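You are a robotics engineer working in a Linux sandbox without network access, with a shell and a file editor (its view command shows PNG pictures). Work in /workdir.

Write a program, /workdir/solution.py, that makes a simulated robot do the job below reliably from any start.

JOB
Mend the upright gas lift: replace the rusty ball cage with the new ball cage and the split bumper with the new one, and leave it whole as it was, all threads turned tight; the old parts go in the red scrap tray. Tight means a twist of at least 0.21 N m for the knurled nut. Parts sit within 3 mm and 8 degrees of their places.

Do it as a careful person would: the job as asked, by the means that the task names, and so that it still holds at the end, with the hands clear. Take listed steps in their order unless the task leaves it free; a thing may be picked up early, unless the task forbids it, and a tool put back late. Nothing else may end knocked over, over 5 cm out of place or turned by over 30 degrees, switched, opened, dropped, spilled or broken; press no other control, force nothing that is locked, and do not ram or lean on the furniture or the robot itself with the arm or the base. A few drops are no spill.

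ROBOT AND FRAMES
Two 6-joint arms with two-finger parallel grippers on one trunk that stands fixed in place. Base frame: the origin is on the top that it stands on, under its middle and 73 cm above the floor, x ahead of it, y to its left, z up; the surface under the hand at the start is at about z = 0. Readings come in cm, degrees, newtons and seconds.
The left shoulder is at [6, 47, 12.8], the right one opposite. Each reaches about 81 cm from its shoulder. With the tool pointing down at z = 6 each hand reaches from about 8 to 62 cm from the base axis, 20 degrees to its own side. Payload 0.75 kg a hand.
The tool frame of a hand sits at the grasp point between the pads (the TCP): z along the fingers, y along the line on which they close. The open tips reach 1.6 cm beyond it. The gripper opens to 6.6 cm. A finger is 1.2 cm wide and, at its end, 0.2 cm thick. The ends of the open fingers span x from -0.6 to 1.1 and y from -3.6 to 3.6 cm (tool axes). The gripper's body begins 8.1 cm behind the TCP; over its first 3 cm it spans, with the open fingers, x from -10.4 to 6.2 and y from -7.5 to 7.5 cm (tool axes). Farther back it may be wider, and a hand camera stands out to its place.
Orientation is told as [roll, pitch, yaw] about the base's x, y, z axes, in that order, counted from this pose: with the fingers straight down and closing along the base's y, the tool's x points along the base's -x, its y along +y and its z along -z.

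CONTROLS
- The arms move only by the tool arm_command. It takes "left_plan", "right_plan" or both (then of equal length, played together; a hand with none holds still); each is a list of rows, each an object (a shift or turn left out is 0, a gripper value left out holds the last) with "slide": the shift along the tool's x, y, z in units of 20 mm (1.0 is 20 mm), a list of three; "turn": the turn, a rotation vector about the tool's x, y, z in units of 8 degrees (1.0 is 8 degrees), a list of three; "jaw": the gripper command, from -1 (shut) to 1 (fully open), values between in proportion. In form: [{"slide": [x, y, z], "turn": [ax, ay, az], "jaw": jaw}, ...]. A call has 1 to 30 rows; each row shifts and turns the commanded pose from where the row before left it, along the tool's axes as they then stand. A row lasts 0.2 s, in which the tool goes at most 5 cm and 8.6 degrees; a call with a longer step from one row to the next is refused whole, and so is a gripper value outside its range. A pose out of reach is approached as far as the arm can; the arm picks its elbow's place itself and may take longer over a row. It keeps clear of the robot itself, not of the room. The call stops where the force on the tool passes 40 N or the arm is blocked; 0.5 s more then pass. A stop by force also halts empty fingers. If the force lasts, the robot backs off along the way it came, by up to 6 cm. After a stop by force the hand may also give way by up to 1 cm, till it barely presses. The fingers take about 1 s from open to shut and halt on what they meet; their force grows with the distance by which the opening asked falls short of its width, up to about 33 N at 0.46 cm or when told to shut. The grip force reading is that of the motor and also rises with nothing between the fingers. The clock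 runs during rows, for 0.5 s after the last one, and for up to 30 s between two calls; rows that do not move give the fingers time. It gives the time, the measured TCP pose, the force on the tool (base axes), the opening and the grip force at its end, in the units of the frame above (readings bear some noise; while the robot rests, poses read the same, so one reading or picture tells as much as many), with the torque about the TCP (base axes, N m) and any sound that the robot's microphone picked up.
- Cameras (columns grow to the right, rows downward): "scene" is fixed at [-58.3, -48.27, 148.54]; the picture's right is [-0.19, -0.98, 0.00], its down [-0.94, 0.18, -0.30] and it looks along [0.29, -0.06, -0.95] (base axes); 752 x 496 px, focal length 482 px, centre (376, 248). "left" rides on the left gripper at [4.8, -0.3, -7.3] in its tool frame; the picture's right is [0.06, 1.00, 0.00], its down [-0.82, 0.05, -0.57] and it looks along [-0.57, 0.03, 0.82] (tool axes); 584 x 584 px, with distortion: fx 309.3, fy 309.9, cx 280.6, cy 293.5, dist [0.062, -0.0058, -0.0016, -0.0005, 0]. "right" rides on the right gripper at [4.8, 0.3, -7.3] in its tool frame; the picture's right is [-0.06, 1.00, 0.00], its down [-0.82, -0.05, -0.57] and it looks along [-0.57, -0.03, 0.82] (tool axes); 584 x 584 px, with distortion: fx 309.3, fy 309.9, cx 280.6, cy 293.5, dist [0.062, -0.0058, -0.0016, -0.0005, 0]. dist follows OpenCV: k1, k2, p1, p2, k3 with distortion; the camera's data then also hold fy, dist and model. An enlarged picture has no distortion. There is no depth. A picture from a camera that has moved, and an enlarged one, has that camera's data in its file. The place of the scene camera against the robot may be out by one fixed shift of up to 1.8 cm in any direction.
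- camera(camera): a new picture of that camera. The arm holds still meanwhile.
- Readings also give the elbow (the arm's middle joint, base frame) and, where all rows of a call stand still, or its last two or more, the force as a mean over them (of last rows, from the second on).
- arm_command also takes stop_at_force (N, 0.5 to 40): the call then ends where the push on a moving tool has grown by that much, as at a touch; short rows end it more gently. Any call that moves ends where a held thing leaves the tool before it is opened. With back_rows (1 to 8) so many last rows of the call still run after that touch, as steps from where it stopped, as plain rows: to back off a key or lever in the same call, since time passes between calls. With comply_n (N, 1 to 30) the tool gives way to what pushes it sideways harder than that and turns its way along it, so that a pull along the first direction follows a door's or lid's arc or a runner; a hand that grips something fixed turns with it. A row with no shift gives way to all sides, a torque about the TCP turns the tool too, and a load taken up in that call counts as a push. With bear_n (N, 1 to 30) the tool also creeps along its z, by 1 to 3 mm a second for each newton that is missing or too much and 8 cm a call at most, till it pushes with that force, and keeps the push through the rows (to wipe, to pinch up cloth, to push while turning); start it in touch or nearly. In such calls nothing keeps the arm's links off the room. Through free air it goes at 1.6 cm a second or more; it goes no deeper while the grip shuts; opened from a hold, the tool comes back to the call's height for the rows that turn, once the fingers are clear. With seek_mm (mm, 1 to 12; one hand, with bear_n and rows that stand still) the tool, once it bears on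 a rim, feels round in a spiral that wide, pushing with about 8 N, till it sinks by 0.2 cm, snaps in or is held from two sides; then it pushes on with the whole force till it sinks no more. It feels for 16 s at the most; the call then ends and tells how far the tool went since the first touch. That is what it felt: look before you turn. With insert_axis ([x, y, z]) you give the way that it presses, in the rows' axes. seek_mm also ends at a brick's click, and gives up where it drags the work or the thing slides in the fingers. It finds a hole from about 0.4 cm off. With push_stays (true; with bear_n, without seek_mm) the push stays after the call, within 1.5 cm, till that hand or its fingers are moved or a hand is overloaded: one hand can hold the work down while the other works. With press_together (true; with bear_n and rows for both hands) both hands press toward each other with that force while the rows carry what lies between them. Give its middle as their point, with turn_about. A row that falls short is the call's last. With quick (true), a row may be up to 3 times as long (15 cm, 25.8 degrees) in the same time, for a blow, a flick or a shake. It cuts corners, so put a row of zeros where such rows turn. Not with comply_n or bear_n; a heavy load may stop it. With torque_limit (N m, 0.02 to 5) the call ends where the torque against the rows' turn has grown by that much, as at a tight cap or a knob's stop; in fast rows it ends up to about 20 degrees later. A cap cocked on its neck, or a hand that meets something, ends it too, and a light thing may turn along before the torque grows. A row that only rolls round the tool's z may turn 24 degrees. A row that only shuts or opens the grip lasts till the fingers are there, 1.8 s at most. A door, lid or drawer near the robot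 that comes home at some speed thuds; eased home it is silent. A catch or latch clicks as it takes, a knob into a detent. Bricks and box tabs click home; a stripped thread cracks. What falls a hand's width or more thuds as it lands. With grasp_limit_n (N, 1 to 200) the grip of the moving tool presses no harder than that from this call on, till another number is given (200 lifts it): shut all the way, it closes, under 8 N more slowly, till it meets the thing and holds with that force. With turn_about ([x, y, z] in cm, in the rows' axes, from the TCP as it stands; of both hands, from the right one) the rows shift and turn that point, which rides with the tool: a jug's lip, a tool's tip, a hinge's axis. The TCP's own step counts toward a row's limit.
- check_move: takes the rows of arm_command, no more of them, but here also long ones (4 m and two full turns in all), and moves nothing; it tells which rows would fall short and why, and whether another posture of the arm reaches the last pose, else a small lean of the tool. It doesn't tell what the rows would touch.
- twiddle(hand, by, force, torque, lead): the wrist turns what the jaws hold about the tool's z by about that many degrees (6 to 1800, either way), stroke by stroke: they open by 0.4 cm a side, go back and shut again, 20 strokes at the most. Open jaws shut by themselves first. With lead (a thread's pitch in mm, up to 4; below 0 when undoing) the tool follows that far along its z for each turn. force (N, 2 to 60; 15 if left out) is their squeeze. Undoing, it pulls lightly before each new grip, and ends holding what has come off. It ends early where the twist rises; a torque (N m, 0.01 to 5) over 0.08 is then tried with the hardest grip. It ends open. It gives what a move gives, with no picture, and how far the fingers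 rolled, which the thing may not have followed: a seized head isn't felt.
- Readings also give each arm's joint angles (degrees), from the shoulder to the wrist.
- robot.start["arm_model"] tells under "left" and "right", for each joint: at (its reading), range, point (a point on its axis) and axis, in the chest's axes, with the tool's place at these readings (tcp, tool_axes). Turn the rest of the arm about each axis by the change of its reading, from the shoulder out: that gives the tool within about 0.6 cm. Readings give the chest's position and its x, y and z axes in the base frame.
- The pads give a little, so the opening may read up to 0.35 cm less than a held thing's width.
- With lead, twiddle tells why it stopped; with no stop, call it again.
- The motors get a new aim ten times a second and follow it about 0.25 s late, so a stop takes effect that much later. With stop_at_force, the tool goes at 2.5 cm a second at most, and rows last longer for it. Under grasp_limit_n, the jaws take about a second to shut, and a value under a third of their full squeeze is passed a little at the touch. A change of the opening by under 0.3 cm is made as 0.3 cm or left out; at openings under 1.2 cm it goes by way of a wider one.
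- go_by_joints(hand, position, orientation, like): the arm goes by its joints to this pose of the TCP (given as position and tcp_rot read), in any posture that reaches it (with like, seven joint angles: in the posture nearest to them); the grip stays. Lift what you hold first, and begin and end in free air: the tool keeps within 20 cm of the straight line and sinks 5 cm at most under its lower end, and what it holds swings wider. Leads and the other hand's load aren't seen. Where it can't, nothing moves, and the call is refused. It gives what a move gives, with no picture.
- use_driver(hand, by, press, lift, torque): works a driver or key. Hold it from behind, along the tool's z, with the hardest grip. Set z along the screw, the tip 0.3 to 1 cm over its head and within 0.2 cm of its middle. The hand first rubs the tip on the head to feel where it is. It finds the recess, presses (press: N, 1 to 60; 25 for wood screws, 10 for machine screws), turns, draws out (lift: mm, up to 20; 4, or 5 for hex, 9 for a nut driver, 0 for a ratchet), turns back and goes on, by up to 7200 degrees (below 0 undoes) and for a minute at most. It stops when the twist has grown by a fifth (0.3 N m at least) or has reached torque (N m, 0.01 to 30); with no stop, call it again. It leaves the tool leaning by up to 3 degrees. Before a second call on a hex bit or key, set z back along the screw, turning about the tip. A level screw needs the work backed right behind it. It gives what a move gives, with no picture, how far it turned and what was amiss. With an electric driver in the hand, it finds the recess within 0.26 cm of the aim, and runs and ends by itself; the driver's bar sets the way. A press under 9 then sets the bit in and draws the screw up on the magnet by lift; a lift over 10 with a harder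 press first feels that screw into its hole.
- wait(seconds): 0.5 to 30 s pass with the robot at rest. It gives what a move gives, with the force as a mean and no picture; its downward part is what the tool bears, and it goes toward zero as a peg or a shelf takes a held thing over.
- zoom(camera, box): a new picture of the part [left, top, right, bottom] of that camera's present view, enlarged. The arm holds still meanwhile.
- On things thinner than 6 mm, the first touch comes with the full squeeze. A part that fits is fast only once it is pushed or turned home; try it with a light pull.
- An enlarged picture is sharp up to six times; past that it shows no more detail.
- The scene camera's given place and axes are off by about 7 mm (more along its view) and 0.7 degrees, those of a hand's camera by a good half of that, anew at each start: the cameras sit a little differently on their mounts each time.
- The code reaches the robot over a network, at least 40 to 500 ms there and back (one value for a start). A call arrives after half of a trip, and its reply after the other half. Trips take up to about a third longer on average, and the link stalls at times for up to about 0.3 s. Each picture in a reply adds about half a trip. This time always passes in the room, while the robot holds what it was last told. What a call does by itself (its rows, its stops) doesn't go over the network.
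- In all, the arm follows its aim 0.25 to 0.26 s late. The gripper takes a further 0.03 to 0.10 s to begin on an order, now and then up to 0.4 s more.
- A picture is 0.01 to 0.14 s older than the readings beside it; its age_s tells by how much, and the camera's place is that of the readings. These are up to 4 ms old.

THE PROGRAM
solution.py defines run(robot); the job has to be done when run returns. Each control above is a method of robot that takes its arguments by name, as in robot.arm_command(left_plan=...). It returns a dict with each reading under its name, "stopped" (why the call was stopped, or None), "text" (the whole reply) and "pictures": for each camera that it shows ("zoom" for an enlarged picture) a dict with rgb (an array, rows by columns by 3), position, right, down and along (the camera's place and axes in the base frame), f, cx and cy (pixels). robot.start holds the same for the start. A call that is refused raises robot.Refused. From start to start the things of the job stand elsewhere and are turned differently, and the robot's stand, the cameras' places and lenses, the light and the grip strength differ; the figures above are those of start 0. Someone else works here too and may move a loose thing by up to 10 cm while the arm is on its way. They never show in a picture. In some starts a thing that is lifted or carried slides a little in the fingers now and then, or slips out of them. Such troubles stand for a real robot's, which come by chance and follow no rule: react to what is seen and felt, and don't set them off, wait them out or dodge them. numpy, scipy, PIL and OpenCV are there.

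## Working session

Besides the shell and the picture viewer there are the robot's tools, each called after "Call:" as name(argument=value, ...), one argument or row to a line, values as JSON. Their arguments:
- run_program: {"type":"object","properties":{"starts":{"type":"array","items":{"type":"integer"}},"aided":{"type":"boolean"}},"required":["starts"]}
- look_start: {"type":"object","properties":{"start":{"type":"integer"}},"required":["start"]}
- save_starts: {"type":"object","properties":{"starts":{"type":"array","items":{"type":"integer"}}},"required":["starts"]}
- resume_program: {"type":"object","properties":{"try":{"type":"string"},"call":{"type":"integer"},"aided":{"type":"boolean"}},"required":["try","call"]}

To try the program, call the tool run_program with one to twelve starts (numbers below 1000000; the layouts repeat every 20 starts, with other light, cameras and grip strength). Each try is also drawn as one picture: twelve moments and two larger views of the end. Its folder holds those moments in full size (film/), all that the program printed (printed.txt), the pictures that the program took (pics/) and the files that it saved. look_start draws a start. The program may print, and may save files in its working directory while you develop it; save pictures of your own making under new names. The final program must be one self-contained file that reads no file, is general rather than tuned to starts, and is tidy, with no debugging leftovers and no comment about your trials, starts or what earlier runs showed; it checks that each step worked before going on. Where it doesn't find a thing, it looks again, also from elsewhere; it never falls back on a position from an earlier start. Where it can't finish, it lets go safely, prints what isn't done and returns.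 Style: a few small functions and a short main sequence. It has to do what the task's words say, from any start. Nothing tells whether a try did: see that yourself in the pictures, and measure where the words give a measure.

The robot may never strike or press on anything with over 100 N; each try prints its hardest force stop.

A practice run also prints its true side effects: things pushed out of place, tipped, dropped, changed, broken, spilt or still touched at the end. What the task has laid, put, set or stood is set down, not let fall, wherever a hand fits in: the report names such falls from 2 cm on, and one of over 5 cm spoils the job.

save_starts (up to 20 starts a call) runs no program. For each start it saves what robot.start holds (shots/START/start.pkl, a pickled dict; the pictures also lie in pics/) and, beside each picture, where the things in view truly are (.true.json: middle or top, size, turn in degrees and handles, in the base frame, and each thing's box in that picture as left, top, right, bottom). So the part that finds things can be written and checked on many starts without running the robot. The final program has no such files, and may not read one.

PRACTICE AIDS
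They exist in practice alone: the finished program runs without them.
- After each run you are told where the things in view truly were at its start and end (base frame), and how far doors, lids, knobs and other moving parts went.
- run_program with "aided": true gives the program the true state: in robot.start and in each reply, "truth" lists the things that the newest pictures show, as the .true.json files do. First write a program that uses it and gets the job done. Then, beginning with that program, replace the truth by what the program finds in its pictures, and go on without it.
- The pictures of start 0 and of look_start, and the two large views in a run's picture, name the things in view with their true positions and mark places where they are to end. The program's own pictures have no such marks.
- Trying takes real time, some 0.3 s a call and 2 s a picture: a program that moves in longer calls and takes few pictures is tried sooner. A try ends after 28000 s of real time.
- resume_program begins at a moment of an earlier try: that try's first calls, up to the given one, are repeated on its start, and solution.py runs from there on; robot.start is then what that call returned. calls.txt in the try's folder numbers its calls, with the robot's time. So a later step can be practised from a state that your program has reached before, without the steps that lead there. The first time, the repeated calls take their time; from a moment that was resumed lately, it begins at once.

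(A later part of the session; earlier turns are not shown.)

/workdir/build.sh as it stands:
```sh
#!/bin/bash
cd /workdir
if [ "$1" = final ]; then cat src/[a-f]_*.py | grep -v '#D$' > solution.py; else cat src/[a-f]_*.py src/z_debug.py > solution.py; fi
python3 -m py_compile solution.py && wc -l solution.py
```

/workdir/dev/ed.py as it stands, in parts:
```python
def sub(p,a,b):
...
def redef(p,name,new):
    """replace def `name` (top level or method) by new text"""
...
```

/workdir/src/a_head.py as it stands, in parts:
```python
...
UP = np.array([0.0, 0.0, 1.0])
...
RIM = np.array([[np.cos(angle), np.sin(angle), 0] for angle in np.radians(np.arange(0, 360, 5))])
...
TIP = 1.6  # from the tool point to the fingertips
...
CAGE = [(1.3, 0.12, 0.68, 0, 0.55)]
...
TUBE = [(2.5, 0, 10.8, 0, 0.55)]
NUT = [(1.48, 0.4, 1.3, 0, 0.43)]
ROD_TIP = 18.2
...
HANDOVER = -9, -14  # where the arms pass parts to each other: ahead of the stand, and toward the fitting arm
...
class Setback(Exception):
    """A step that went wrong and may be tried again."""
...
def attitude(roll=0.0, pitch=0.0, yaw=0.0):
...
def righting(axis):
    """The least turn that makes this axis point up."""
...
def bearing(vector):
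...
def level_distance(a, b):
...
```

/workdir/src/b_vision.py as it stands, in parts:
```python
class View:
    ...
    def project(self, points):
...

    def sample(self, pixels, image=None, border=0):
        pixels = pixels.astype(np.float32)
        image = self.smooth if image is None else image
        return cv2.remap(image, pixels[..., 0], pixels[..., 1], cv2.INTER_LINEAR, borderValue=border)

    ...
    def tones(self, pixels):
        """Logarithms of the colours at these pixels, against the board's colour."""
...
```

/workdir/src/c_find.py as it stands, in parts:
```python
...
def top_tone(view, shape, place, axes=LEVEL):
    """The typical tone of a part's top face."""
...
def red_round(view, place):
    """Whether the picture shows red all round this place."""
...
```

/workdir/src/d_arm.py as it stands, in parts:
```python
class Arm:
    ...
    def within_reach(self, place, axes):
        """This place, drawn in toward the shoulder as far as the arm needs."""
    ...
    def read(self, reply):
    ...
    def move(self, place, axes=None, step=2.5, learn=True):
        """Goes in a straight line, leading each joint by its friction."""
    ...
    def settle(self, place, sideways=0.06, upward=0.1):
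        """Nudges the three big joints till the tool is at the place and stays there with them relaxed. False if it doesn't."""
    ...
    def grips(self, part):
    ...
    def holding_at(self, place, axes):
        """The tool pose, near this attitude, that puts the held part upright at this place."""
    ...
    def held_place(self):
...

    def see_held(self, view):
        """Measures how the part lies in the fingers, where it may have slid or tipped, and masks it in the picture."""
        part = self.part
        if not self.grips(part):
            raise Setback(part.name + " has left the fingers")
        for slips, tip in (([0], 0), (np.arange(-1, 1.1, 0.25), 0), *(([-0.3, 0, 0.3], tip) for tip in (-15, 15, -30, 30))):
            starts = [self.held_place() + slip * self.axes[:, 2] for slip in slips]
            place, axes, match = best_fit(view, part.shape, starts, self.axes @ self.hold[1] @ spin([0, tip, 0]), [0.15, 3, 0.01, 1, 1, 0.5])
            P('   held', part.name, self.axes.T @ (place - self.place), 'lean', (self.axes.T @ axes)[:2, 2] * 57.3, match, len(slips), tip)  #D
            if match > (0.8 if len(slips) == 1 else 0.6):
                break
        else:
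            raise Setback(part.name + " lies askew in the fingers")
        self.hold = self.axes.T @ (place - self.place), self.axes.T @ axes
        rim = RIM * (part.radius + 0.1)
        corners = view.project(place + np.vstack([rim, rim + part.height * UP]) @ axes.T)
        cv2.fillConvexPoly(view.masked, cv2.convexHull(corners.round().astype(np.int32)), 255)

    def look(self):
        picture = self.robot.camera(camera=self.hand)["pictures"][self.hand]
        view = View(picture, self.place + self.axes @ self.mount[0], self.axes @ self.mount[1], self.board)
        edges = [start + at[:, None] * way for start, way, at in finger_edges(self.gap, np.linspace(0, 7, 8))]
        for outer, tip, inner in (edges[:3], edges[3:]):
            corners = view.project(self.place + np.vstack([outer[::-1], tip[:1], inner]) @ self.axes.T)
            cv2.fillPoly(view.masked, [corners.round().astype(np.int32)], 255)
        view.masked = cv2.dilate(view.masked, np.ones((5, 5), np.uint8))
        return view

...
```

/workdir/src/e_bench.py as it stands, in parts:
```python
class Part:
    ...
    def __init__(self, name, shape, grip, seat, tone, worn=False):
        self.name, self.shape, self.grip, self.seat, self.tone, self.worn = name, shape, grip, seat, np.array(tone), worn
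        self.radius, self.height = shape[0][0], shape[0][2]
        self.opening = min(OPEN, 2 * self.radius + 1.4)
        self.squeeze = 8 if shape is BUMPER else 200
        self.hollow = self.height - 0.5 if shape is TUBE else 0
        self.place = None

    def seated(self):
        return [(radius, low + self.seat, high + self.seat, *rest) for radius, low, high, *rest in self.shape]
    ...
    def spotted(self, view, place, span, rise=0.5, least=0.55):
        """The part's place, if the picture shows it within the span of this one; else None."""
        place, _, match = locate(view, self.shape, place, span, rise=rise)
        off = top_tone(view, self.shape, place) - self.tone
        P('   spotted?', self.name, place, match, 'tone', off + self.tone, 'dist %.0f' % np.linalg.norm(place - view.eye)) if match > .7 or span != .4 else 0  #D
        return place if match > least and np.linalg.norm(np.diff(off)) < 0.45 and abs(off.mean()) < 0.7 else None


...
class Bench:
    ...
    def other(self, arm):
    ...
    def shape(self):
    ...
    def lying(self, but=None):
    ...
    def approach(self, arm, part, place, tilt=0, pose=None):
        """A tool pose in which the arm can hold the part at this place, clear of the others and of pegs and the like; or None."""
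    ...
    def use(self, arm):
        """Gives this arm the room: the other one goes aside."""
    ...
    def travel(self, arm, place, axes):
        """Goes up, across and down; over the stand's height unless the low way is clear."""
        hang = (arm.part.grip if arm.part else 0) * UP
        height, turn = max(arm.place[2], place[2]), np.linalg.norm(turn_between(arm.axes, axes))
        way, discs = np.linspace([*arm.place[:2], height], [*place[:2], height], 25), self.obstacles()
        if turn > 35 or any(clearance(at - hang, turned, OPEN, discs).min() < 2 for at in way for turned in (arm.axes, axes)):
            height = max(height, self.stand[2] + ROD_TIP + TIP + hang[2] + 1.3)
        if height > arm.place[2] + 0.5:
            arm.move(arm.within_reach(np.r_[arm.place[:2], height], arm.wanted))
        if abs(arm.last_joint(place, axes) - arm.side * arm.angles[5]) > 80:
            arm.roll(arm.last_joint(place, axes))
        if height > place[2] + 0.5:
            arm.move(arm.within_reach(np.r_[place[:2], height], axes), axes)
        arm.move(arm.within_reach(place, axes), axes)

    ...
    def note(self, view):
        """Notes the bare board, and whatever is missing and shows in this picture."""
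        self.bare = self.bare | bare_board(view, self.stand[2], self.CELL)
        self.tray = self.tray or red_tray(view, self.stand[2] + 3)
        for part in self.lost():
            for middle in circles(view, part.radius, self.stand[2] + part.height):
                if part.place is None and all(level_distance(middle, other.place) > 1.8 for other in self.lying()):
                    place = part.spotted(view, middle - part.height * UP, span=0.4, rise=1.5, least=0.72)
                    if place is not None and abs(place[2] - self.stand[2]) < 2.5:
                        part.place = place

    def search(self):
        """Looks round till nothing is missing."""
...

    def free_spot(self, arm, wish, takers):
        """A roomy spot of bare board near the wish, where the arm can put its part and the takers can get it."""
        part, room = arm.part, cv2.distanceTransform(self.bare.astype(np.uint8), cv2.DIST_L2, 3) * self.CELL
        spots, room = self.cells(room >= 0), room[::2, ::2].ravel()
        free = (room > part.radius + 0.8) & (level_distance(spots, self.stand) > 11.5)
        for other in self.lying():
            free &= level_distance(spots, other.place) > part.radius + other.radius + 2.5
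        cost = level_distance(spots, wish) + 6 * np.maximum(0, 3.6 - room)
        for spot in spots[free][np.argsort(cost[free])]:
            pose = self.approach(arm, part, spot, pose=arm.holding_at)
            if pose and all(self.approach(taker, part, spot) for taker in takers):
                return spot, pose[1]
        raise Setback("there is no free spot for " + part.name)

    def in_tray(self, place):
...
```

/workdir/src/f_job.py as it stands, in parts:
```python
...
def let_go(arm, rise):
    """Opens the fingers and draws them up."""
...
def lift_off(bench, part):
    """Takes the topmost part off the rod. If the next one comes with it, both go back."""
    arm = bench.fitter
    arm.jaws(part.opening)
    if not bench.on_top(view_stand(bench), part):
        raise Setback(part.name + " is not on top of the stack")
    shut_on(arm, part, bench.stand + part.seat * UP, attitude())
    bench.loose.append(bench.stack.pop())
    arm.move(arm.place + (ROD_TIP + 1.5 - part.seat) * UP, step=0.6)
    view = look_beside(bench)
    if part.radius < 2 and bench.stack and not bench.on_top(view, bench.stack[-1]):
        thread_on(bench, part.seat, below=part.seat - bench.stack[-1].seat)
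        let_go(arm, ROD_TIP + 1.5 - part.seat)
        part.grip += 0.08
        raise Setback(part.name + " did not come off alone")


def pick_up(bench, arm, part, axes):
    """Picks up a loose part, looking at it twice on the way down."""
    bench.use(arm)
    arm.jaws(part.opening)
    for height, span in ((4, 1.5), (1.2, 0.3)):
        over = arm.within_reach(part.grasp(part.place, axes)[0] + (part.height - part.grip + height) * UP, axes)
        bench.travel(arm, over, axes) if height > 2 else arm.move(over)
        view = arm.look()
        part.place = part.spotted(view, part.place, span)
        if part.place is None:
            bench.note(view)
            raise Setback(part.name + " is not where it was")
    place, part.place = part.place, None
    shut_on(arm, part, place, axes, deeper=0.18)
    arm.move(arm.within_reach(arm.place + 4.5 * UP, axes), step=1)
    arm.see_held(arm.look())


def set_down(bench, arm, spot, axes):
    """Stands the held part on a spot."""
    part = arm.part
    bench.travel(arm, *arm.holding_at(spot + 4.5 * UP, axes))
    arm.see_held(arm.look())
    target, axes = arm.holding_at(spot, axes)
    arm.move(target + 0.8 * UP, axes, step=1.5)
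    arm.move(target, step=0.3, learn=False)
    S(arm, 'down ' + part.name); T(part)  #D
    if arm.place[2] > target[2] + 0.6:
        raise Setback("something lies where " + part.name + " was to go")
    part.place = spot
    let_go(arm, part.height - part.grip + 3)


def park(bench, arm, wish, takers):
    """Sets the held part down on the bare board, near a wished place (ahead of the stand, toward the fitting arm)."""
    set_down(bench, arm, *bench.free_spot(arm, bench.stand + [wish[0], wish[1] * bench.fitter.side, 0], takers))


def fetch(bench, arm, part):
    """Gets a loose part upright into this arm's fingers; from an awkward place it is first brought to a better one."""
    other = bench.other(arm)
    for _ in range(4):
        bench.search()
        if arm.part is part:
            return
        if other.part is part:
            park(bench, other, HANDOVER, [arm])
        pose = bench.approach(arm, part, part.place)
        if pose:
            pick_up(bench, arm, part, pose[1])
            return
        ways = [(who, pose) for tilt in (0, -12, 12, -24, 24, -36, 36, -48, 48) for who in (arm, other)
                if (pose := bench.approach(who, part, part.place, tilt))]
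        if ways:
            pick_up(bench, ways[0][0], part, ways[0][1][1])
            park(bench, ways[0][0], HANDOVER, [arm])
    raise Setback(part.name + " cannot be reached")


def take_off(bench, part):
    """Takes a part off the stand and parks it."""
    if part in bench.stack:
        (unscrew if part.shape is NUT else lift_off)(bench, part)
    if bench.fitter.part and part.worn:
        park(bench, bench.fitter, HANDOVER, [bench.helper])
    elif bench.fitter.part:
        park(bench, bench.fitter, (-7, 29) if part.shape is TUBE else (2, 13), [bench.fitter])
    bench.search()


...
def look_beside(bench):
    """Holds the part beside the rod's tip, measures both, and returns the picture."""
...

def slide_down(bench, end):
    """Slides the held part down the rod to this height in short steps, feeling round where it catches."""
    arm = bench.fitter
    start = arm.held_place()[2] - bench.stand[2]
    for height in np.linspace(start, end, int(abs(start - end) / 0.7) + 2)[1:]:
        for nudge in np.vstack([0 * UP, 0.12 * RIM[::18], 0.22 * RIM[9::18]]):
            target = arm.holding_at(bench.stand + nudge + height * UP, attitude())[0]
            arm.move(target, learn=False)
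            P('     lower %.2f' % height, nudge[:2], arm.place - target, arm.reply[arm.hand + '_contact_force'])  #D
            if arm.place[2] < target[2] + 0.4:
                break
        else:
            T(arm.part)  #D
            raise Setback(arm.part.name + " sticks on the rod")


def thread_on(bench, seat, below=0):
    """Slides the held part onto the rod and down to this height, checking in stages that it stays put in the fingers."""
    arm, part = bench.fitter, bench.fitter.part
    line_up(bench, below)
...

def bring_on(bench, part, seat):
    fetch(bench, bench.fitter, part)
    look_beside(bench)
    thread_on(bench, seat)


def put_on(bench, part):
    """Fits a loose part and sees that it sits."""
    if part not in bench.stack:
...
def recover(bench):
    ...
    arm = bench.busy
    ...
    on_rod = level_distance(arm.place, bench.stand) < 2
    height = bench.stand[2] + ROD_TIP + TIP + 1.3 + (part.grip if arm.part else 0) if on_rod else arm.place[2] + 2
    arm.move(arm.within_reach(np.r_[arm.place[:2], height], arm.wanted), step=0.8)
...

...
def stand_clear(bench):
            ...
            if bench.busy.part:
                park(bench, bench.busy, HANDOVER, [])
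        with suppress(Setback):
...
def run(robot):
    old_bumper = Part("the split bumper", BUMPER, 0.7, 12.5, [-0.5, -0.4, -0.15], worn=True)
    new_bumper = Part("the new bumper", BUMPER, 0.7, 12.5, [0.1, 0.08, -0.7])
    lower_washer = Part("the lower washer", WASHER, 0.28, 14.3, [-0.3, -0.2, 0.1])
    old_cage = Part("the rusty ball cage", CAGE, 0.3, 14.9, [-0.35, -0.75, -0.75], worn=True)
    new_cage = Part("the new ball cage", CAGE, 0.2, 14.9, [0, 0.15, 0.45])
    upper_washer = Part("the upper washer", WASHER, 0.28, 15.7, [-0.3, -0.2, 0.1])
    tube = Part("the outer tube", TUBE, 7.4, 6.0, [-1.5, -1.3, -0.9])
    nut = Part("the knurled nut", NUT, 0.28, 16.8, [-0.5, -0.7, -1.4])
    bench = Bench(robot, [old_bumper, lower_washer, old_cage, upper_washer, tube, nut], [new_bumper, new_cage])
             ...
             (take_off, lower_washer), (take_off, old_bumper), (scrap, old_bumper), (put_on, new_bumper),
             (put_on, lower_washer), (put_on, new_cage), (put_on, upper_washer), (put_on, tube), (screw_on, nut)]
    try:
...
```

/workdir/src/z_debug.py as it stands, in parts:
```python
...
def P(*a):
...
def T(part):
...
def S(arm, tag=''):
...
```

```bash
cd /workdir && python3 - <<'EOF'
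exec(open('/workdir/dev/ed.py').read())
# --- tones
redef('c_find.py','top_tone','''def top_tone(view, shape, place):
    """The typical tone of a part's top face, as (brightness, green over red, blue over green)."""
    radius, _, top, _, bore = shape[0]
    points = RIM * (bore + (radius - bore) * np.array([0.2, 0.5, 0.8]))[:, None, None] + top * UP
    tone = np.median(view.tones(view.project(place + points)), axis=(0, 1))
    return np.r_[tone.mean(), np.diff(tone)]
''')
sub('e_bench.py','''np.linalg.norm(np.diff(off)) < 0.45 and abs(off.mean()) < 0.7 else None''','''abs(off[0]) < 0.55 and np.linalg.norm(off[1:]) < 0.22 else None''')
sub('e_bench.py','''                if part.place is None and all(level_distance(middle, other.place) > 1.8 for other in self.lying()):
                    place = part.spotted(view, middle - part.height * UP, span=0.4, rise=1.5, least=0.72)
                    if place is not None and abs(place[2] - self.stand[2]) < 2.5:
                        part.place = place
''','''                if part.place is None and all(view.apart(middle, other.place + other.height * UP) > 1.5 for other in self.lying()):
                    place = part.spotted(view, middle - part.height * UP, span=0.4, rise=1.5, least=0.72)
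                    if place is not None and -1 < place[2] - self.stand[2] < 2.5:
                        part.place = place
''')
sub('b_vision.py','''    def sample(self''','''    def apart(self, point, other):
        """How far the line of sight through a point passes from another point."""
        return np.linalg.norm(np.cross(point - self.eye, other - self.eye)) / np.linalg.norm(point - self.eye)

    def sample(self''')
sub('f_job.py','BUMPER, 0.7, 12.5, [-0.5, -0.4, -0.15]','BUMPER, 0.7, 12.5, [-0.25, 0.09, 0.23]')
sub('f_job.py','BUMPER, 0.7, 12.5, [0.1, 0.08, -0.7]','BUMPER, 0.7, 12.5, [-0.12, -0.03, -0.72]')
sub('f_job.py','WASHER, 0.28, 14.3, [-0.3, -0.2, 0.1]','WASHER, 0.28, 14.3, [-0.3, 0.11, 0.24]')
sub('f_job.py','WASHER, 0.28, 15.7, [-0.3, -0.2, 0.1]','WASHER, 0.28, 15.7, [-0.3, 0.11, 0.24]')
sub('f_job.py','CAGE, 0.3, 14.9, [-0.35, -0.75, -0.75]','CAGE, 0.3, 14.9, [-0.6, -0.32, 0]')
sub('f_job.py','CAGE, 0.2, 14.9, [0, 0.15, 0.45]','CAGE, 0.2, 14.9, [0.28, 0.1, 0.24]')
sub('f_job.py','TUBE, 7.4, 6.0, [-1.5, -1.3, -0.9]','TUBE, 7.4, 6.0, [-1.3, 0.11, 0.27]')
sub('f_job.py','NUT, 0.28, 16.8, [-0.5, -0.7, -1.4]','NUT, 0.28, 16.8, [-1.15, -0.17, -0.76]')
sub('e_bench.py','''        self.place = None

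    def seated''','''        self.berth = HANDOVER if worn else (-7, 29) if shape is TUBE else (2, 13)
        self.place = None

    def seated''')
# --- slides
sub('d_arm.py','''    def see_held(self, view):''','''    def hang(self):
        """How far the held part reaches beyond the fingertips."""
        return self.hold[0][2] - TIP if self.part else 0

    def holds_well(self, part):
        return self.part is part and self.hang() < part.grip + 0.8

    def see_held(self, view):''')
sub('d_arm.py','''        for slips, tip in (([0], 0), (np.arange(-1, 1.1, 0.25), 0), *(([-0.3, 0, 0.3], tip) for tip in (-15, 15, -30, 30))):
''','''        slides = np.arange(-1, part.height - self.hang() + 0.6, 0.25)
        for slips, tip in (([0], 0), *((slides, tip) for tip in (0, -15, 15, -30, 30))):
''')
sub('d_arm.py','''    def look(self):''','''    def lift(self, height, step):
        """Raises the held part till it is seen to be at this height."""
        for _ in range(3):
            self.move(self.within_reach(self.place + (height - self.held_place()[2]) * UP, self.wanted), step=step)
            self.see_held(self.look())
            if self.held_place()[2] > height - 0.7:
                return

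    def look(self):''')
sub('e_bench.py','''        hang = (arm.part.grip if arm.part else 0) * UP
''','''        hang = arm.hang() * UP
''')
sub('f_job.py','''    arm.move(arm.place + (ROD_TIP + 1.5 - part.seat) * UP, step=0.6)
    view = look_beside(bench)''','''    arm.lift(bench.stand[2] + ROD_TIP + 1.5, step=0.6)
    view = look_beside(bench)''')
sub('f_job.py','''    arm.move(arm.within_reach(arm.place + 4.5 * UP, axes), step=1)
    arm.see_held(arm.look())
''','''    arm.lift(place[2] + 4.5, step=1)
''')
redef('f_job.py','set_down','''def set_down(bench, arm, spot, axes):
    """Stands the held part on a spot. If its lie in the fingers can't be seen, the hand feels its way down."""
    part = arm.part
    bench.travel(arm, *arm.holding_at(spot + 4.5 * UP, axes))
    try:
        arm.see_held(arm.look())
        heights = [0.8, 0]
    except Setback:
        if not arm.grips(part):
            raise
        heights = np.linspace(4, 0, 9)
    for height in heights:
        target, axes = arm.holding_at(spot + height * UP, axes)
        arm.move(target, axes, step=1.5 if height else 0.3, learn=height == 0.8)
        if arm.place[2] > target[2] + 0.6:
            break
    S(arm, 'down ' + part.name); T(part)  #D
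    if len(heights) == 2 and arm.place[2] > target[2] + 0.6:
        raise Setback("something lies where " + part.name + " was to go")
    part.place = spot
    let_go(arm, part.height - arm.hang() + 3)
''')
redef('f_job.py','park','''def park(bench, arm, taker):
    """Sets the held part down on the bare board, where the taker can get it."""
    ahead, aside = arm.part.berth if arm is bench.fitter else HANDOVER
    set_down(bench, arm, *bench.free_spot(arm, bench.stand + [ahead, aside * bench.fitter.side, 0], taker))
''')
sub('e_bench.py','''    def free_spot(self, arm, wish, takers):
        """A roomy spot of bare board near the wish, where the arm can put its part and the takers can get it."""''','''    def free_spot(self, arm, wish, taker):
        """A roomy spot of bare board near the wish, where the arm can put its part and the taker can get it."""''')
sub('e_bench.py','if pose and all(self.approach(taker, part, spot) for taker in takers):','if pose and self.approach(taker, part, spot):')
redef('f_job.py','fetch','''def fetch(bench, arm, part):
    """Gets a loose part well into this arm's fingers; from an awkward place it is first brought to a better one."""
    for _ in range(6):
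        bench.search()
        if arm.holds_well(part):
            return
        if bench.busy.part:
            park(bench, bench.busy, arm)
        ways = ((who, pose) for tilt in (0, -12, 12, -24, 24, -36, 36, -48, 48) for who in (arm, bench.other(arm))
                if (pose := bench.approach(who, part, part.place, tilt)))
        who, (_, axes) = next(ways, (None, (None, None)))
        if who is None:
            break
        pick_up(bench, who, part, axes)
    raise Setback(part.name + " cannot be picked up")
''')
sub('d_arm.py','''        return self.part is part and self.hang() < part.grip + 0.8
''','''        """Whether the fingers hold this part about straight, and deep enough."""
        return self.part is part and self.hang() < part.grip + 0.8 and abs(self.hold[1][0, 2]) < 0.17
''')
redef('f_job.py','take_off','''def take_off(bench, part):
    """Takes a part off the stand and parks it."""
    if part in bench.stack:
        (unscrew if part.shape is NUT else lift_off)(bench, part)
    if bench.fitter.part:
        park(bench, bench.fitter, bench.helper if part.worn else bench.fitter)
    bench.search()
''')
redef('f_job.py','slide_down','''def slide_down(bench, end):
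    """Slides the held part down the rod to this height in short steps. Where it catches, it is lifted and centred anew."""
    arm = bench.fitter
    start = arm.held_place()[2] - bench.stand[2]
    for height in np.linspace(start, end, int(abs(start - end) / 0.7) + 2)[1:]:
        target = centred = arm.holding_at(bench.stand + height * UP, attitude())[0]
        for nudge in np.vstack([0 * UP, 0.1 * RIM[::18], 0 * UP]):
            arm.move(target, learn=False)
            P('     lower %.2f' % height, (target - centred)[:2], arm.place - target, arm.reply[arm.hand + '_contact_force'])  #D
            if arm.place[2] < target[2] + 0.4:
                break
            target = centred + nudge
            over = np.r_[target[:2], arm.place[2] + 0.3]
            arm.move(over, learn=False)
            arm.settle(over, 0.05, 0.15)
        else:
            T(arm.part)  #D
            raise Setback(arm.part.name + " sticks on the rod")
''')
redef('f_job.py','bring_on','''def bring_on(bench, part, seat):
    """Fetches a loose part and slides it down the rod to this height."""
    fetch(bench, bench.fitter, part)
    look_beside(bench)
    if not bench.fitter.holds_well(part):
        raise Setback(part.name + " has slid in the fingers")
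    thread_on(bench, seat)
''')
sub('f_job.py','''    if arm.place[2] > target[2] + 0.6:
        arm.move(target + 0.3 * UP, step=0.8)
''','''    if arm.place[2] > target[2] + 0.6 or np.hypot(*arm.axes[:2, 2]) > 0.04:
        arm.move(target + 0.3 * UP, righting(-arm.axes[:, 2]) @ arm.axes, step=0.8)
''')
sub('f_job.py','''ROD_TIP + TIP + 1.3 + (part.grip if arm.part else 0) if on_rod''','''ROD_TIP + TIP + 1.3 + arm.hang() if on_rod''')
sub('f_job.py','''park(bench, bench.busy, HANDOVER, [])''','''park(bench, bench.busy, bench.busy)''')
EOF
grep -n "HANDOVER\|park(" src/*.py; ./build.sh
```

```text
src/a_head.py:35:HANDOVER = -9, -14  # where the arms pass parts to each other: ahead of the stand, and toward the fitting arm
src/e_bench.py:10:        self.berth = HANDOVER if worn else (-7, 29) if shape is TUBE else (2, 13)
src/f_job.py:92:def park(bench, arm, taker):
src/f_job.py:94:    ahead, aside = arm.part.berth if arm is bench.fitter else HANDOVER
src/f_job.py:105:            park(bench, bench.busy, arm)
src/f_job.py:120:        park(bench, bench.fitter, bench.helper if part.worn else bench.fitter)
src/f_job.py:349:                park(bench, bench.busy, bench.busy)
1216 solution.py
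```

```bash
cd /workdir && python3 - <<'EOF'
exec(open('/workdir/dev/ed.py').read())
redef('f_job.py','scrap','''def lay_in_tray(bench, part):
    """Lays a loose part in one end of the tray."""
    arm = bench.helper
    fetch(bench, arm, part)
    middle, along = bench.tray
    along = along * np.sign(along[1])
    spot = middle + (2 if part.shape is CAGE else -2) * along - 2.2 * UP
    bench.travel(arm, spot + [1, 0, 13], attitude())
    if not red_round(arm.look(), spot):
        bench.tray = None
        raise Setback("the scrap tray is not where it was")
    set_down(bench, arm, spot, attitude(yaw=bearing(along) - 90))
    part.place = spot - 0.4 * UP


def scrap(bench, part):
    """Sees to it that a loose part lies in the tray."""
    arm = bench.helper
    bench.search()
    if part.place is None or not bench.in_tray(part.place):
        lay_in_tray(bench, part)
    bench.use(arm)
    bench.travel(arm, part.place + [0.5, 0, 7], attitude())
    view = arm.look()
    part.place = part.spotted(view, part.place, 0.8)
    if part.place is None or not red_round(view, part.place):
        part.place = bench.tray = None
        raise Setback(part.name + " is not in the scrap tray")
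''')
redef('f_job.py','set_down','''def set_down(bench, arm, spot, axes):
    """Stands the held part on a spot. If its lie in the fingers can't be seen, the hand feels its way down."""
    part, seen = arm.part, False
    bench.travel(arm, *arm.holding_at(spot + 4.5 * UP, axes))
    with suppress(Setback):
        arm.see_held(arm.look())
        seen = True
    for height in (0.8, 0) if seen else np.linspace(4, 0, 9):
        if not arm.grips(part):
            raise Setback(part.name + " has left the fingers")
        target, axes = arm.holding_at(spot + height * UP, axes)
        arm.move(target, axes, step=1.5 if height else 0.3, learn=height == 0.8)
        if arm.place[2] > target[2] + 0.6:
            if seen:
                raise Setback("something lies where " + part.name + " was to go")
            break
    S(arm, 'down ' + part.name); T(part)  #D
    part.place = spot
    let_go(arm, part.height - arm.hang() + 3)
''')
sub('f_job.py','''(put_on, tube), (screw_on, nut)]''','''(put_on, tube), (screw_on, nut),
             (scrap, old_cage), (scrap, old_bumper)]''')
EOF
./build.sh
```

```text
1223 solution.py
```

Call:
run_program(
  starts=[1,5,11,13,14,15,16,17,18,19],
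  aided=true,
)

```text
start 1: the program ran to its end; ended at 820 s after 574 calls; force stops 0; side effects: none; picture: runs/020_start1/film.png
truly, at the start (base frame, cm): new bumper middle [26.5, -6.0, 2.9], turned -90.0 degrees; new ball cage middle [26.5, 1.0, 2.4], turned -90.0 degrees; outer tube middle [30.5, 14.0, 12.6], turned -90.0 degrees; knurled nut middle [30.5, 14.0, 18.6], turned -90.0 degrees; red scrap tray top [38.5, -5.0, 1.6], turned -90.0 degrees; piston stand middle [30.5, 14.0, 10.3], turned -90.0 degrees; red scrap tray middle [38.5, -5.0, 2.7], turned -90.0 degrees; repair kit board middle [33.5, 14.0, 1.4], turned -90.0 degrees; gas lift leaflet middle [62.0, 13.5, 13.3], turned -89.0 degrees
truly, at the end (base frame, cm): outer tube middle [30.5, 14.0, 12.6], turned -88.0 degrees; knurled nut middle [30.5, 14.0, 18.6], turned -127.0 degrees; rusty ball cage middle [38.0, -2.6, 2.0], turned -89.0 degrees; split bumper middle [37.9, -6.8, 2.5], turned -111.0 degrees; red scrap tray top [38.5, -5.0, 1.6], turned -90.0 degrees; piston stand middle [30.5, 14.0, 10.3], turned -90.0 degrees; repair kit board middle [33.5, 14.0, 1.4], turned -90.0 degrees; red scrap tray middle [38.5, -5.0, 2.7], turned -90.0 degrees

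start 5: the program ran to its end; ended at 1015 s after 594 calls; force stops 0; side effects: none; picture: runs/020_start5/film.png
truly, at the start (base frame, cm): new bumper middle [26.5, -6.0, 2.9], turned -90.0 degrees; new ball cage middle [26.5, 1.0, 2.4], turned -90.0 degrees; outer tube middle [30.5, 14.0, 12.6], turned -90.0 degrees; knurled nut middle [30.5, 14.0, 18.6], turned -90.0 degrees; red scrap tray top [38.5, -5.0, 1.6], turned -90.0 degrees; piston stand middle [30.5, 14.0, 10.3], turned -90.0 degrees; repair kit board middle [33.5, 14.0, 1.4], turned -90.0 degrees; red scrap tray middle [38.5, -5.0, 2.7], turned -90.0 degrees; gas lift leaflet middle [60.9, 14.9, 13.3], turned -91.0 degrees
truly, at the end (base frame, cm): outer tube middle [30.6, 14.0, 12.6], turned -91.0 degrees; knurled nut middle [30.5, 14.0, 18.6], turned -116.0 degrees; rusty ball cage middle [38.0, -3.0, 2.0], turned -112.0 degrees; split bumper middle [37.9, -7.0, 2.5], turned -90.0 degrees; red scrap tray top [38.5, -5.0, 1.6], turned -90.0 degrees; piston stand middle [30.5, 14.0, 10.3], turned -90.0 degrees; repair kit board middle [33.5, 14.0, 1.4], turned -90.0 degrees; red scrap tray middle [38.5, -5.0, 2.7], turned -90.0 degrees

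start 11: the program ran to its end; ended at 912 s after 692 calls; force stops 0; side effects: none; picture: runs/020_start11/film.png
truly, at the start (base frame, cm): new bumper middle [26.5, -11.0, 2.9], turned -90.0 degrees; new ball cage middle [26.5, -4.0, 2.4], turned -90.0 degrees; outer tube middle [30.5, 9.0, 12.6], turned -90.0 degrees; knurled nut middle [30.5, 9.0, 18.6], turned -90.0 degrees; red scrap tray top [38.5, -10.0, 1.6], turned -90.0 degrees; piston stand middle [30.5, 9.0, 10.3], turned -90.0 degrees; red scrap tray middle [38.5, -10.0, 2.7], turned -90.0 degrees; repair kit board middle [33.5, 9.0, 1.4], turned -90.0 degrees; gas lift leaflet middle [61.0, 2.6, 13.3], turned -90.0 degrees
truly, at the end (base frame, cm): outer tube middle [30.5, 9.0, 12.6], turned -90.0 degrees; knurled nut middle [30.5, 9.0, 18.6], turned -83.0 degrees; rusty ball cage middle [38.1, -8.1, 2.0], turned -91.0 degrees; split bumper middle [38.0, -11.9, 2.5], turned 68.0 degrees; red scrap tray top [38.5, -10.0, 1.6], turned -90.0 degrees; piston stand middle [30.5, 9.0, 10.3], turned -90.0 degrees; red scrap tray middle [38.5, -10.0, 2.7], turned -90.0 degrees; repair kit board middle [33.5, 9.0, 1.4], turned -90.0 degrees

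start 13: the program ran to its end; ended at 919 s after 624 calls; force stops 0; side effects: none; picture: runs/020_start13/film.png
truly, at the start (base frame, cm): new bumper middle [26.5, -11.0, 2.9], turned -90.0 degrees; new ball cage middle [26.5, -4.0, 2.4], turned -90.0 degrees; outer tube middle [30.5, 9.0, 12.6], turned -90.0 degrees; knurled nut middle [30.5, 9.0, 18.6], turned -90.0 degrees; red scrap tray top [38.5, -10.0, 1.6], turned -90.0 degrees; red scrap tray middle [38.5, -10.0, 2.7], turned -90.0 degrees; piston stand middle [30.5, 9.0, 10.3], turned -90.0 degrees; repair kit board middle [33.5, 9.0, 1.4], turned -90.0 degrees; gas lift leaflet middle [62.0, 4.6, 13.3], turned -91.0 degrees
truly, at the end (base frame, cm): outer tube middle [30.4, 9.1, 12.6], turned -93.0 degrees; knurled nut middle [30.5, 9.0, 18.6], turned -86.0 degrees; rusty ball cage middle [38.0, -8.0, 2.0], turned -90.0 degrees; split bumper middle [37.9, -12.0, 2.5], turned -92.0 degrees; piston stand middle [30.5, 9.0, 10.3], turned -90.0 degrees; repair kit board middle [33.5, 9.0, 1.4], turned -90.0 degrees; red scrap tray middle [38.5, -10.0, 2.7], turned -90.0 degrees

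start 14: the program ran to its end; ended at 814 s after 569 calls; force stops 0; side effects: none; picture: runs/020_start14/film.png
truly, at the start (base frame, cm): new bumper middle [26.5, -6.0, 2.9], turned -90.0 degrees; new ball cage middle [26.5, 1.0, 2.4], turned -90.0 degrees; outer tube middle [30.5, 14.0, 12.6], turned -90.0 degrees; knurled nut middle [30.5, 14.0, 18.6], turned -90.0 degrees; red scrap tray top [38.5, -5.0, 1.6], turned -90.0 degrees; piston stand middle [30.5, 14.0, 10.3], turned -90.0 degrees; red scrap tray middle [38.5, -5.0, 2.7], turned -90.0 degrees; repair kit board middle [33.5, 14.0, 1.4], turned -90.0 degrees; gas lift leaflet middle [60.9, 9.1, 13.3], turned -92.0 degrees
truly, at the end (base frame, cm): outer tube middle [30.6, 13.9, 12.6], turned -91.0 degrees; knurled nut middle [30.5, 14.0, 18.6], turned -98.0 degrees; rusty ball cage middle [38.0, -2.7, 2.0], turned -90.0 degrees; split bumper middle [37.7, -6.7, 2.5], turned -91.0 degrees; red scrap tray top [38.5, -5.0, 1.6], turned -90.0 degrees; piston stand middle [30.5, 14.0, 10.3], turned -90.0 degrees; repair kit board middle [33.5, 14.0, 1.4], turned -90.0 degrees; red scrap tray middle [38.5, -5.0, 2.7], turned -90.0 degrees

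start 15: the program ran to its end; ended at 885 s after 648 calls; force stops 0; side effects: none; picture: runs/020_start15/film.png
truly, at the start (base frame, cm): new bumper middle [26.5, -11.0, 2.9], turned -90.0 degrees; new ball cage middle [26.5, -4.0, 2.4], turned -90.0 degrees; outer tube middle [30.5, 9.0, 12.6], turned -90.0 degrees; knurled nut middle [30.5, 9.0, 18.6], turned -90.0 degrees; red scrap tray top [38.5, -10.0, 1.6], turned -90.0 degrees; piston stand middle [30.5, 9.0, 10.3], turned -90.0 degrees; red scrap tray middle [38.5, -10.0, 2.7], turned -90.0 degrees; repair kit board middle [33.5, 9.0, 1.4], turned -90.0 degrees; gas lift leaflet middle [60.9, 8.7, 13.3], turned -87.0 degrees
truly, at the end (base frame, cm): outer tube middle [30.6, 9.0, 12.6], turned -87.0 degrees; knurled nut middle [30.5, 9.0, 18.6], turned -114.0 degrees; rusty ball cage middle [37.9, -7.8, 2.0], turned -79.0 degrees; split bumper middle [38.1, -11.9, 2.5], turned -91.0 degrees; red scrap tray top [38.5, -10.0, 1.6], turned -90.0 degrees; piston stand middle [30.5, 9.0, 10.3], turned -90.0 degrees; repair kit board middle [33.5, 9.0, 1.4], turned -90.0 degrees; red scrap tray middle [38.5, -10.0, 2.7], turned -90.0 degrees

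start 16: the program ran to its end; ended at 1059 s after 702 calls; force stops 0; side effects: none; picture: runs/020_start16/film.png
truly, at the start (base frame, cm): new bumper middle [26.5, -6.0, 2.9], turned -90.0 degrees; new ball cage middle [26.5, 1.0, 2.4], turned -90.0 degrees; outer tube middle [30.5, 14.0, 12.6], turned -90.0 degrees; knurled nut middle [30.5, 14.0, 18.6], turned -90.0 degrees; red scrap tray top [38.5, -5.0, 1.6], turned -90.0 degrees; piston stand middle [30.5, 14.0, 10.3], turned -90.0 degrees; red scrap tray middle [38.5, -5.0, 2.7], turned -90.0 degrees; repair kit board middle [33.5, 14.0, 1.4], turned -90.0 degrees; gas lift leaflet middle [61.4, 14.2, 13.3], turned -92.0 degrees
truly, at the end (base frame, cm): outer tube middle [29.7, 14.5, 12.6], turned -95.0 degrees; knurled nut middle [29.7, 14.5, 18.6], turned 121.0 degrees; rusty ball cage middle [38.3, -2.8, 2.0], turned -91.0 degrees; split bumper middle [38.1, -6.8, 2.5], turned -95.0 degrees; red scrap tray top [38.5, -5.0, 1.6], turned -90.0 degrees; piston stand middle [29.7, 14.5, 10.3], turned -91.0 degrees; repair kit board middle [33.5, 14.0, 1.4], turned -90.0 degrees; red scrap tray middle [38.5, -5.0, 2.7], turned -90.0 degrees

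start 17: the program ran to its end; ended at 944 s after 600 calls; force stops 0; side effects: none; picture: runs/020_start17/film.png
truly, at the start (base frame, cm): new bumper middle [26.5, -6.0, 2.9], turned -90.0 degrees; new ball cage middle [26.5, 1.0, 2.4], turned -90.0 degrees; outer tube middle [30.5, 14.0, 12.6], turned -90.0 degrees; knurled nut middle [30.5, 14.0, 18.6], turned -90.0 degrees; red scrap tray top [38.5, -5.0, 1.6], turned -90.0 degrees; piston stand middle [30.5, 14.0, 10.3], turned -90.0 degrees; red scrap tray middle [38.5, -5.0, 2.7], turned -90.0 degrees; repair kit board middle [33.5, 14.0, 1.4], turned -90.0 degrees; gas lift leaflet middle [60.2, 14.0, 13.3], turned -90.0 degrees
truly, at the end (base frame, cm): outer tube middle [30.6, 14.0, 12.6], turned -91.0 degrees; knurled nut middle [30.5, 14.0, 18.6], turned -178.0 degrees; rusty ball cage middle [37.6, -3.0, 2.0], turned -92.0 degrees; split bumper middle [37.7, -7.0, 2.5], turned -93.0 degrees; red scrap tray top [38.5, -5.0, 1.6], turned -90.0 degrees; piston stand middle [30.5, 14.0, 10.3], turned -90.0 degrees; repair kit board middle [33.5, 14.0, 1.4], turned -90.0 degrees; red scrap tray middle [38.5, -5.0, 2.7], turned -90.0 degrees

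start 18: the program ran to its end; ended at 923 s after 667 calls; force stops 0; side effects: none; picture: runs/020_start18/film.png
truly, at the start (base frame, cm): new bumper middle [26.5, -6.0, 2.9], turned -90.0 degrees; new ball cage middle [26.5, 1.0, 2.4], turned -90.0 degrees; outer tube middle [30.5, 14.0, 12.6], turned -90.0 degrees; knurled nut middle [30.5, 14.0, 18.6], turned -90.0 degrees; red scrap tray top [38.5, -5.0, 1.6], turned -90.0 degrees; red scrap tray middle [38.5, -5.0, 2.7], turned -90.0 degrees; piston stand middle [30.5, 14.0, 10.3], turned -90.0 degrees; repair kit board middle [33.5, 14.0, 1.4], turned -90.0 degrees; gas lift leaflet middle [60.5, 14.0, 13.3], turned -90.0 degrees
truly, at the end (base frame, cm): outer tube middle [30.6, 14.0, 12.6], turned -92.0 degrees; knurled nut middle [30.5, 14.0, 18.6], turned -83.0 degrees; rusty ball cage middle [37.7, -2.7, 2.0], turned -89.0 degrees; split bumper middle [37.8, -6.9, 2.5], turned -90.0 degrees; red scrap tray top [38.5, -5.0, 1.6], turned -90.0 degrees; piston stand middle [30.5, 14.0, 10.3], turned -90.0 degrees; repair kit board middle [33.5, 14.0, 1.4], turned -90.0 degrees; red scrap tray middle [38.5, -5.0, 2.7], turned -90.0 degrees

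start 19: the program ran to its end; ended at 836 s after 595 calls; force stops 0; side effects: none; picture: runs/020_start19/film.png
truly, at the start (base frame, cm): new bumper middle [26.5, -6.0, 2.9], turned -90.0 degrees; new ball cage middle [26.5, 1.0, 2.4], turned -90.0 degrees; outer tube middle [30.5, 14.0, 12.6], turned -90.0 degrees; knurled nut middle [30.5, 14.0, 18.6], turned -90.0 degrees; red scrap tray top [38.5, -5.0, 1.6], turned -90.0 degrees; piston stand middle [30.5, 14.0, 10.3], turned -90.0 degrees; red scrap tray middle [38.5, -5.0, 2.7], turned -90.0 degrees; repair kit board middle [33.5, 14.0, 1.4], turned -90.0 degrees; gas lift leaflet middle [60.5, 14.0, 13.3], turned -90.0 degrees
truly, at the end (base frame, cm): outer tube middle [30.5, 14.1, 12.6], turned -93.0 degrees; knurled nut middle [30.5, 14.0, 18.6], turned -125.0 degrees; red scrap tray top [38.5, -5.0, 1.6], turned -90.0 degrees; piston stand middle [30.5, 14.0, 10.3], turned -90.0 degrees; repair kit board middle [33.5, 14.0, 1.4], turned -90.0 degrees; red scrap tray middle [38.5, -5.0, 2.7], turned -90.0 degrees
```

```bash
cd /workdir && for s in 1 5 11 13 14 15 16 17 18 19; do echo == $s; cat runs/020_start$s/printed.txt | head -3; grep -E "SETBACK|GAVE|END|tighten|lined up [23]" runs/020_start$s/out.txt | cut -c1-150; done
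```

```text
== 1
SETBACK #236 the split bumper is not where it was
tighten, idle 0.15 #560 t795 l [30.9 13.9 19.99] [ 0.4 0.6 25.1] gap 2.73 F [1.9, -4.2, 4.3] Mz 0.62
END t802 0
== 5
tighten, idle 0.13 #580 t985 l [29.81 13.8 19.94] [ 0.4 1.1 -7.6] gap 2.70 F [1.1, -4.5, 4.7] Mz 0.69
END t994 0
== 11
tighten, idle 0.14 #677 t886 l [30.93 8.57 19.87] [ 0.7 -0.3 28.9] gap 2.70 F [1.5, -3.2, 2.1] Mz 0.42
tighten, idle 0.14 #678 t887 l [30.93 8.57 19.87] [ 0.6 -0.3 27.3] gap 2.70 F [-1.8, 0.4, 0.3] Mz 0.64
END t895 0
== 13
tighten, idle 0.12 #610 t892 l [30.84 9.07 20.02] [ 0.9 0.7 -19.4] gap 2.68 F [2.1, -3.1, 4.3] Mz 0.46
END t901 0
== 14
tighten, idle 0.15 #555 t790 l [30.71 14.22 19.79] [ 0.8 0.4 11.5] gap 2.70 F [-1.5, -0.1, 0.7] Mz 0.65
END t797 0
== 15
lined up 2 #364 t524 l [30.81 8.92 21. ] [ 0.4 0. -0. ] gap 2.33 F [-0.7, 0.4, -2.4] Mz 0.02
tighten, idle 0.15 #633 t859 l [30.26 8.86 19.87] [ 1.1 1. -5.7] gap 2.70 F [-0.4, -0.5, 0.3] Mz 0.40
tighten, idle 0.15 #634 t859 l [30.24 8.86 19.87] [ 1.2 1. -7.4] gap 2.70 F [-0.8, -1.0, 1.2] Mz 0.66
END t867 0
== 16
SETBACK #615 the fingers missed the knurled nut
SETBACK #638 the fingers missed the knurled nut
tighten, idle 0.15 #665 t1006 l [28.18 12.8 20.52] [ 0. 2.6 76.9] gap 0.00 F [-2.0, -0.4, -0.5] Mz 0.10
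tighten, idle 0.15 #666 t1007 l [28.17 12.81 20.51] [ 0.1 2.7 75. ] gap 0.00 F [-1.9, 0.9, -1.5] Mz 0.13
tighten, idle 0.15 #667 t1008 l [28.16 12.81 20.51] [ 0.1 2.6 72.9] gap 0.00 F [-3.1, 1.1, -2.7] Mz 0.12
tighten, idle 0.15 #668 t1009 l [28.15 12.82 20.51] [ 0. 2.6 70.7] gap 0.00 F [-3.5, 1.3, -2.7] Mz 0.16
tighten, idle 0.15 #669 t1010 l [28.22 12.76 20.51] [-0.3 2.6 68.9] gap 0.00 F [1.7, -6.1, 2.2] Mz 0.11
tighten, idle 0.15 #670 t1011 l [28.2 12.78 20.51] [-0.3 2.5 66.8] gap 0.00 F [-0.4, -2.8, 0.1] Mz 0.10
tighten, idle 0.15 #671 t1012 l [28.2 12.79 20.52] [-0.2 2.6 65. ] gap 0.00 F [-0.7, -1.4, -0.7] Mz 0.15
tighten, idle 0.15 #672 t1013 l [28.19 12.8 20.51] [-0.2 2.6 63. ] gap 0.00 F [-2.4, 0.6, -1.4] Mz 0.14
tighten, idle 0.15 #673 t1014 l [28.19 12.81 20.51] [-0.3 2.6 60.8] gap 0.00 F [-3.3, 0.9, -1.8] Mz 0.12
tighten, idle 0.15 #674 t1015 l [28.18 12.82 20.51] [-0.3 2.5 59. ] gap 0.00 F [-2.4, 0.3, -1.8] Mz 0.15
tighten, idle 0.15 #675 t1016 l [28.17 12.84 20.51] [-0.2 2.5 56.6] gap 0.00 F [-2.9, 2.3, -2.2] Mz 0.13
tighten, idle 0.15 #676 t1017 l [28.26 12.76 20.5 ] [-0.6 2.5 54.9] gap 0.00 F [1.0, -3.0, 1.4] Mz 0.13
tighten, idle 0.15 #687 t1030 l [28.85 14.05 19.62] [-0.2 -0.6 93.5] gap 2.69 F [0.5, -3.3, 0.3] Mz 0.62
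END t1040 0
== 17
SETBACK #78 stopped in row 2 (left hand): the held thing left the tool; the commanded pose is now the measured one
SETBACK #198 something lies where the rusty ball cage was to go
SETBACK #328 the lower washer is not where it was
lined up 2 #533 t809 l [29.62 13.7 21.22] [ 0.7 -0.2 -0.2] gap 2.67 F [-1.5, 1.0, -2.6] Mz -0.01
tighten, idle 0.14 #586 t917 l [29.5 13.74 19.85] [ 1. -0.3 23.2] gap 2.67 F [-2.6, 1.3, -0.2] Mz 0.50
END t925 0
== 18
tighten, idle 0.15 #653 t898 l [30.66 13.74 19.89] [ 0.5 0.3 24.7] gap 2.72 F [-2.4, 1.6, 0.6] Mz 0.63
END t905 0
== 19
tighten, idle 0.15 #580 t810 l [30.6 13.21 20.06] [ 0.4 -0.1 -13.6] gap 2.67 F [-2.6, 1.7, 0.9] Mz 0.45
tighten, idle 0.15 #581 t811 l [30.6 13.2 20.06] [ 0.4 -0.1 -15. ] gap 2.67 F [-3.0, 0.0, 0.2] Mz 0.59
END t819 0
```

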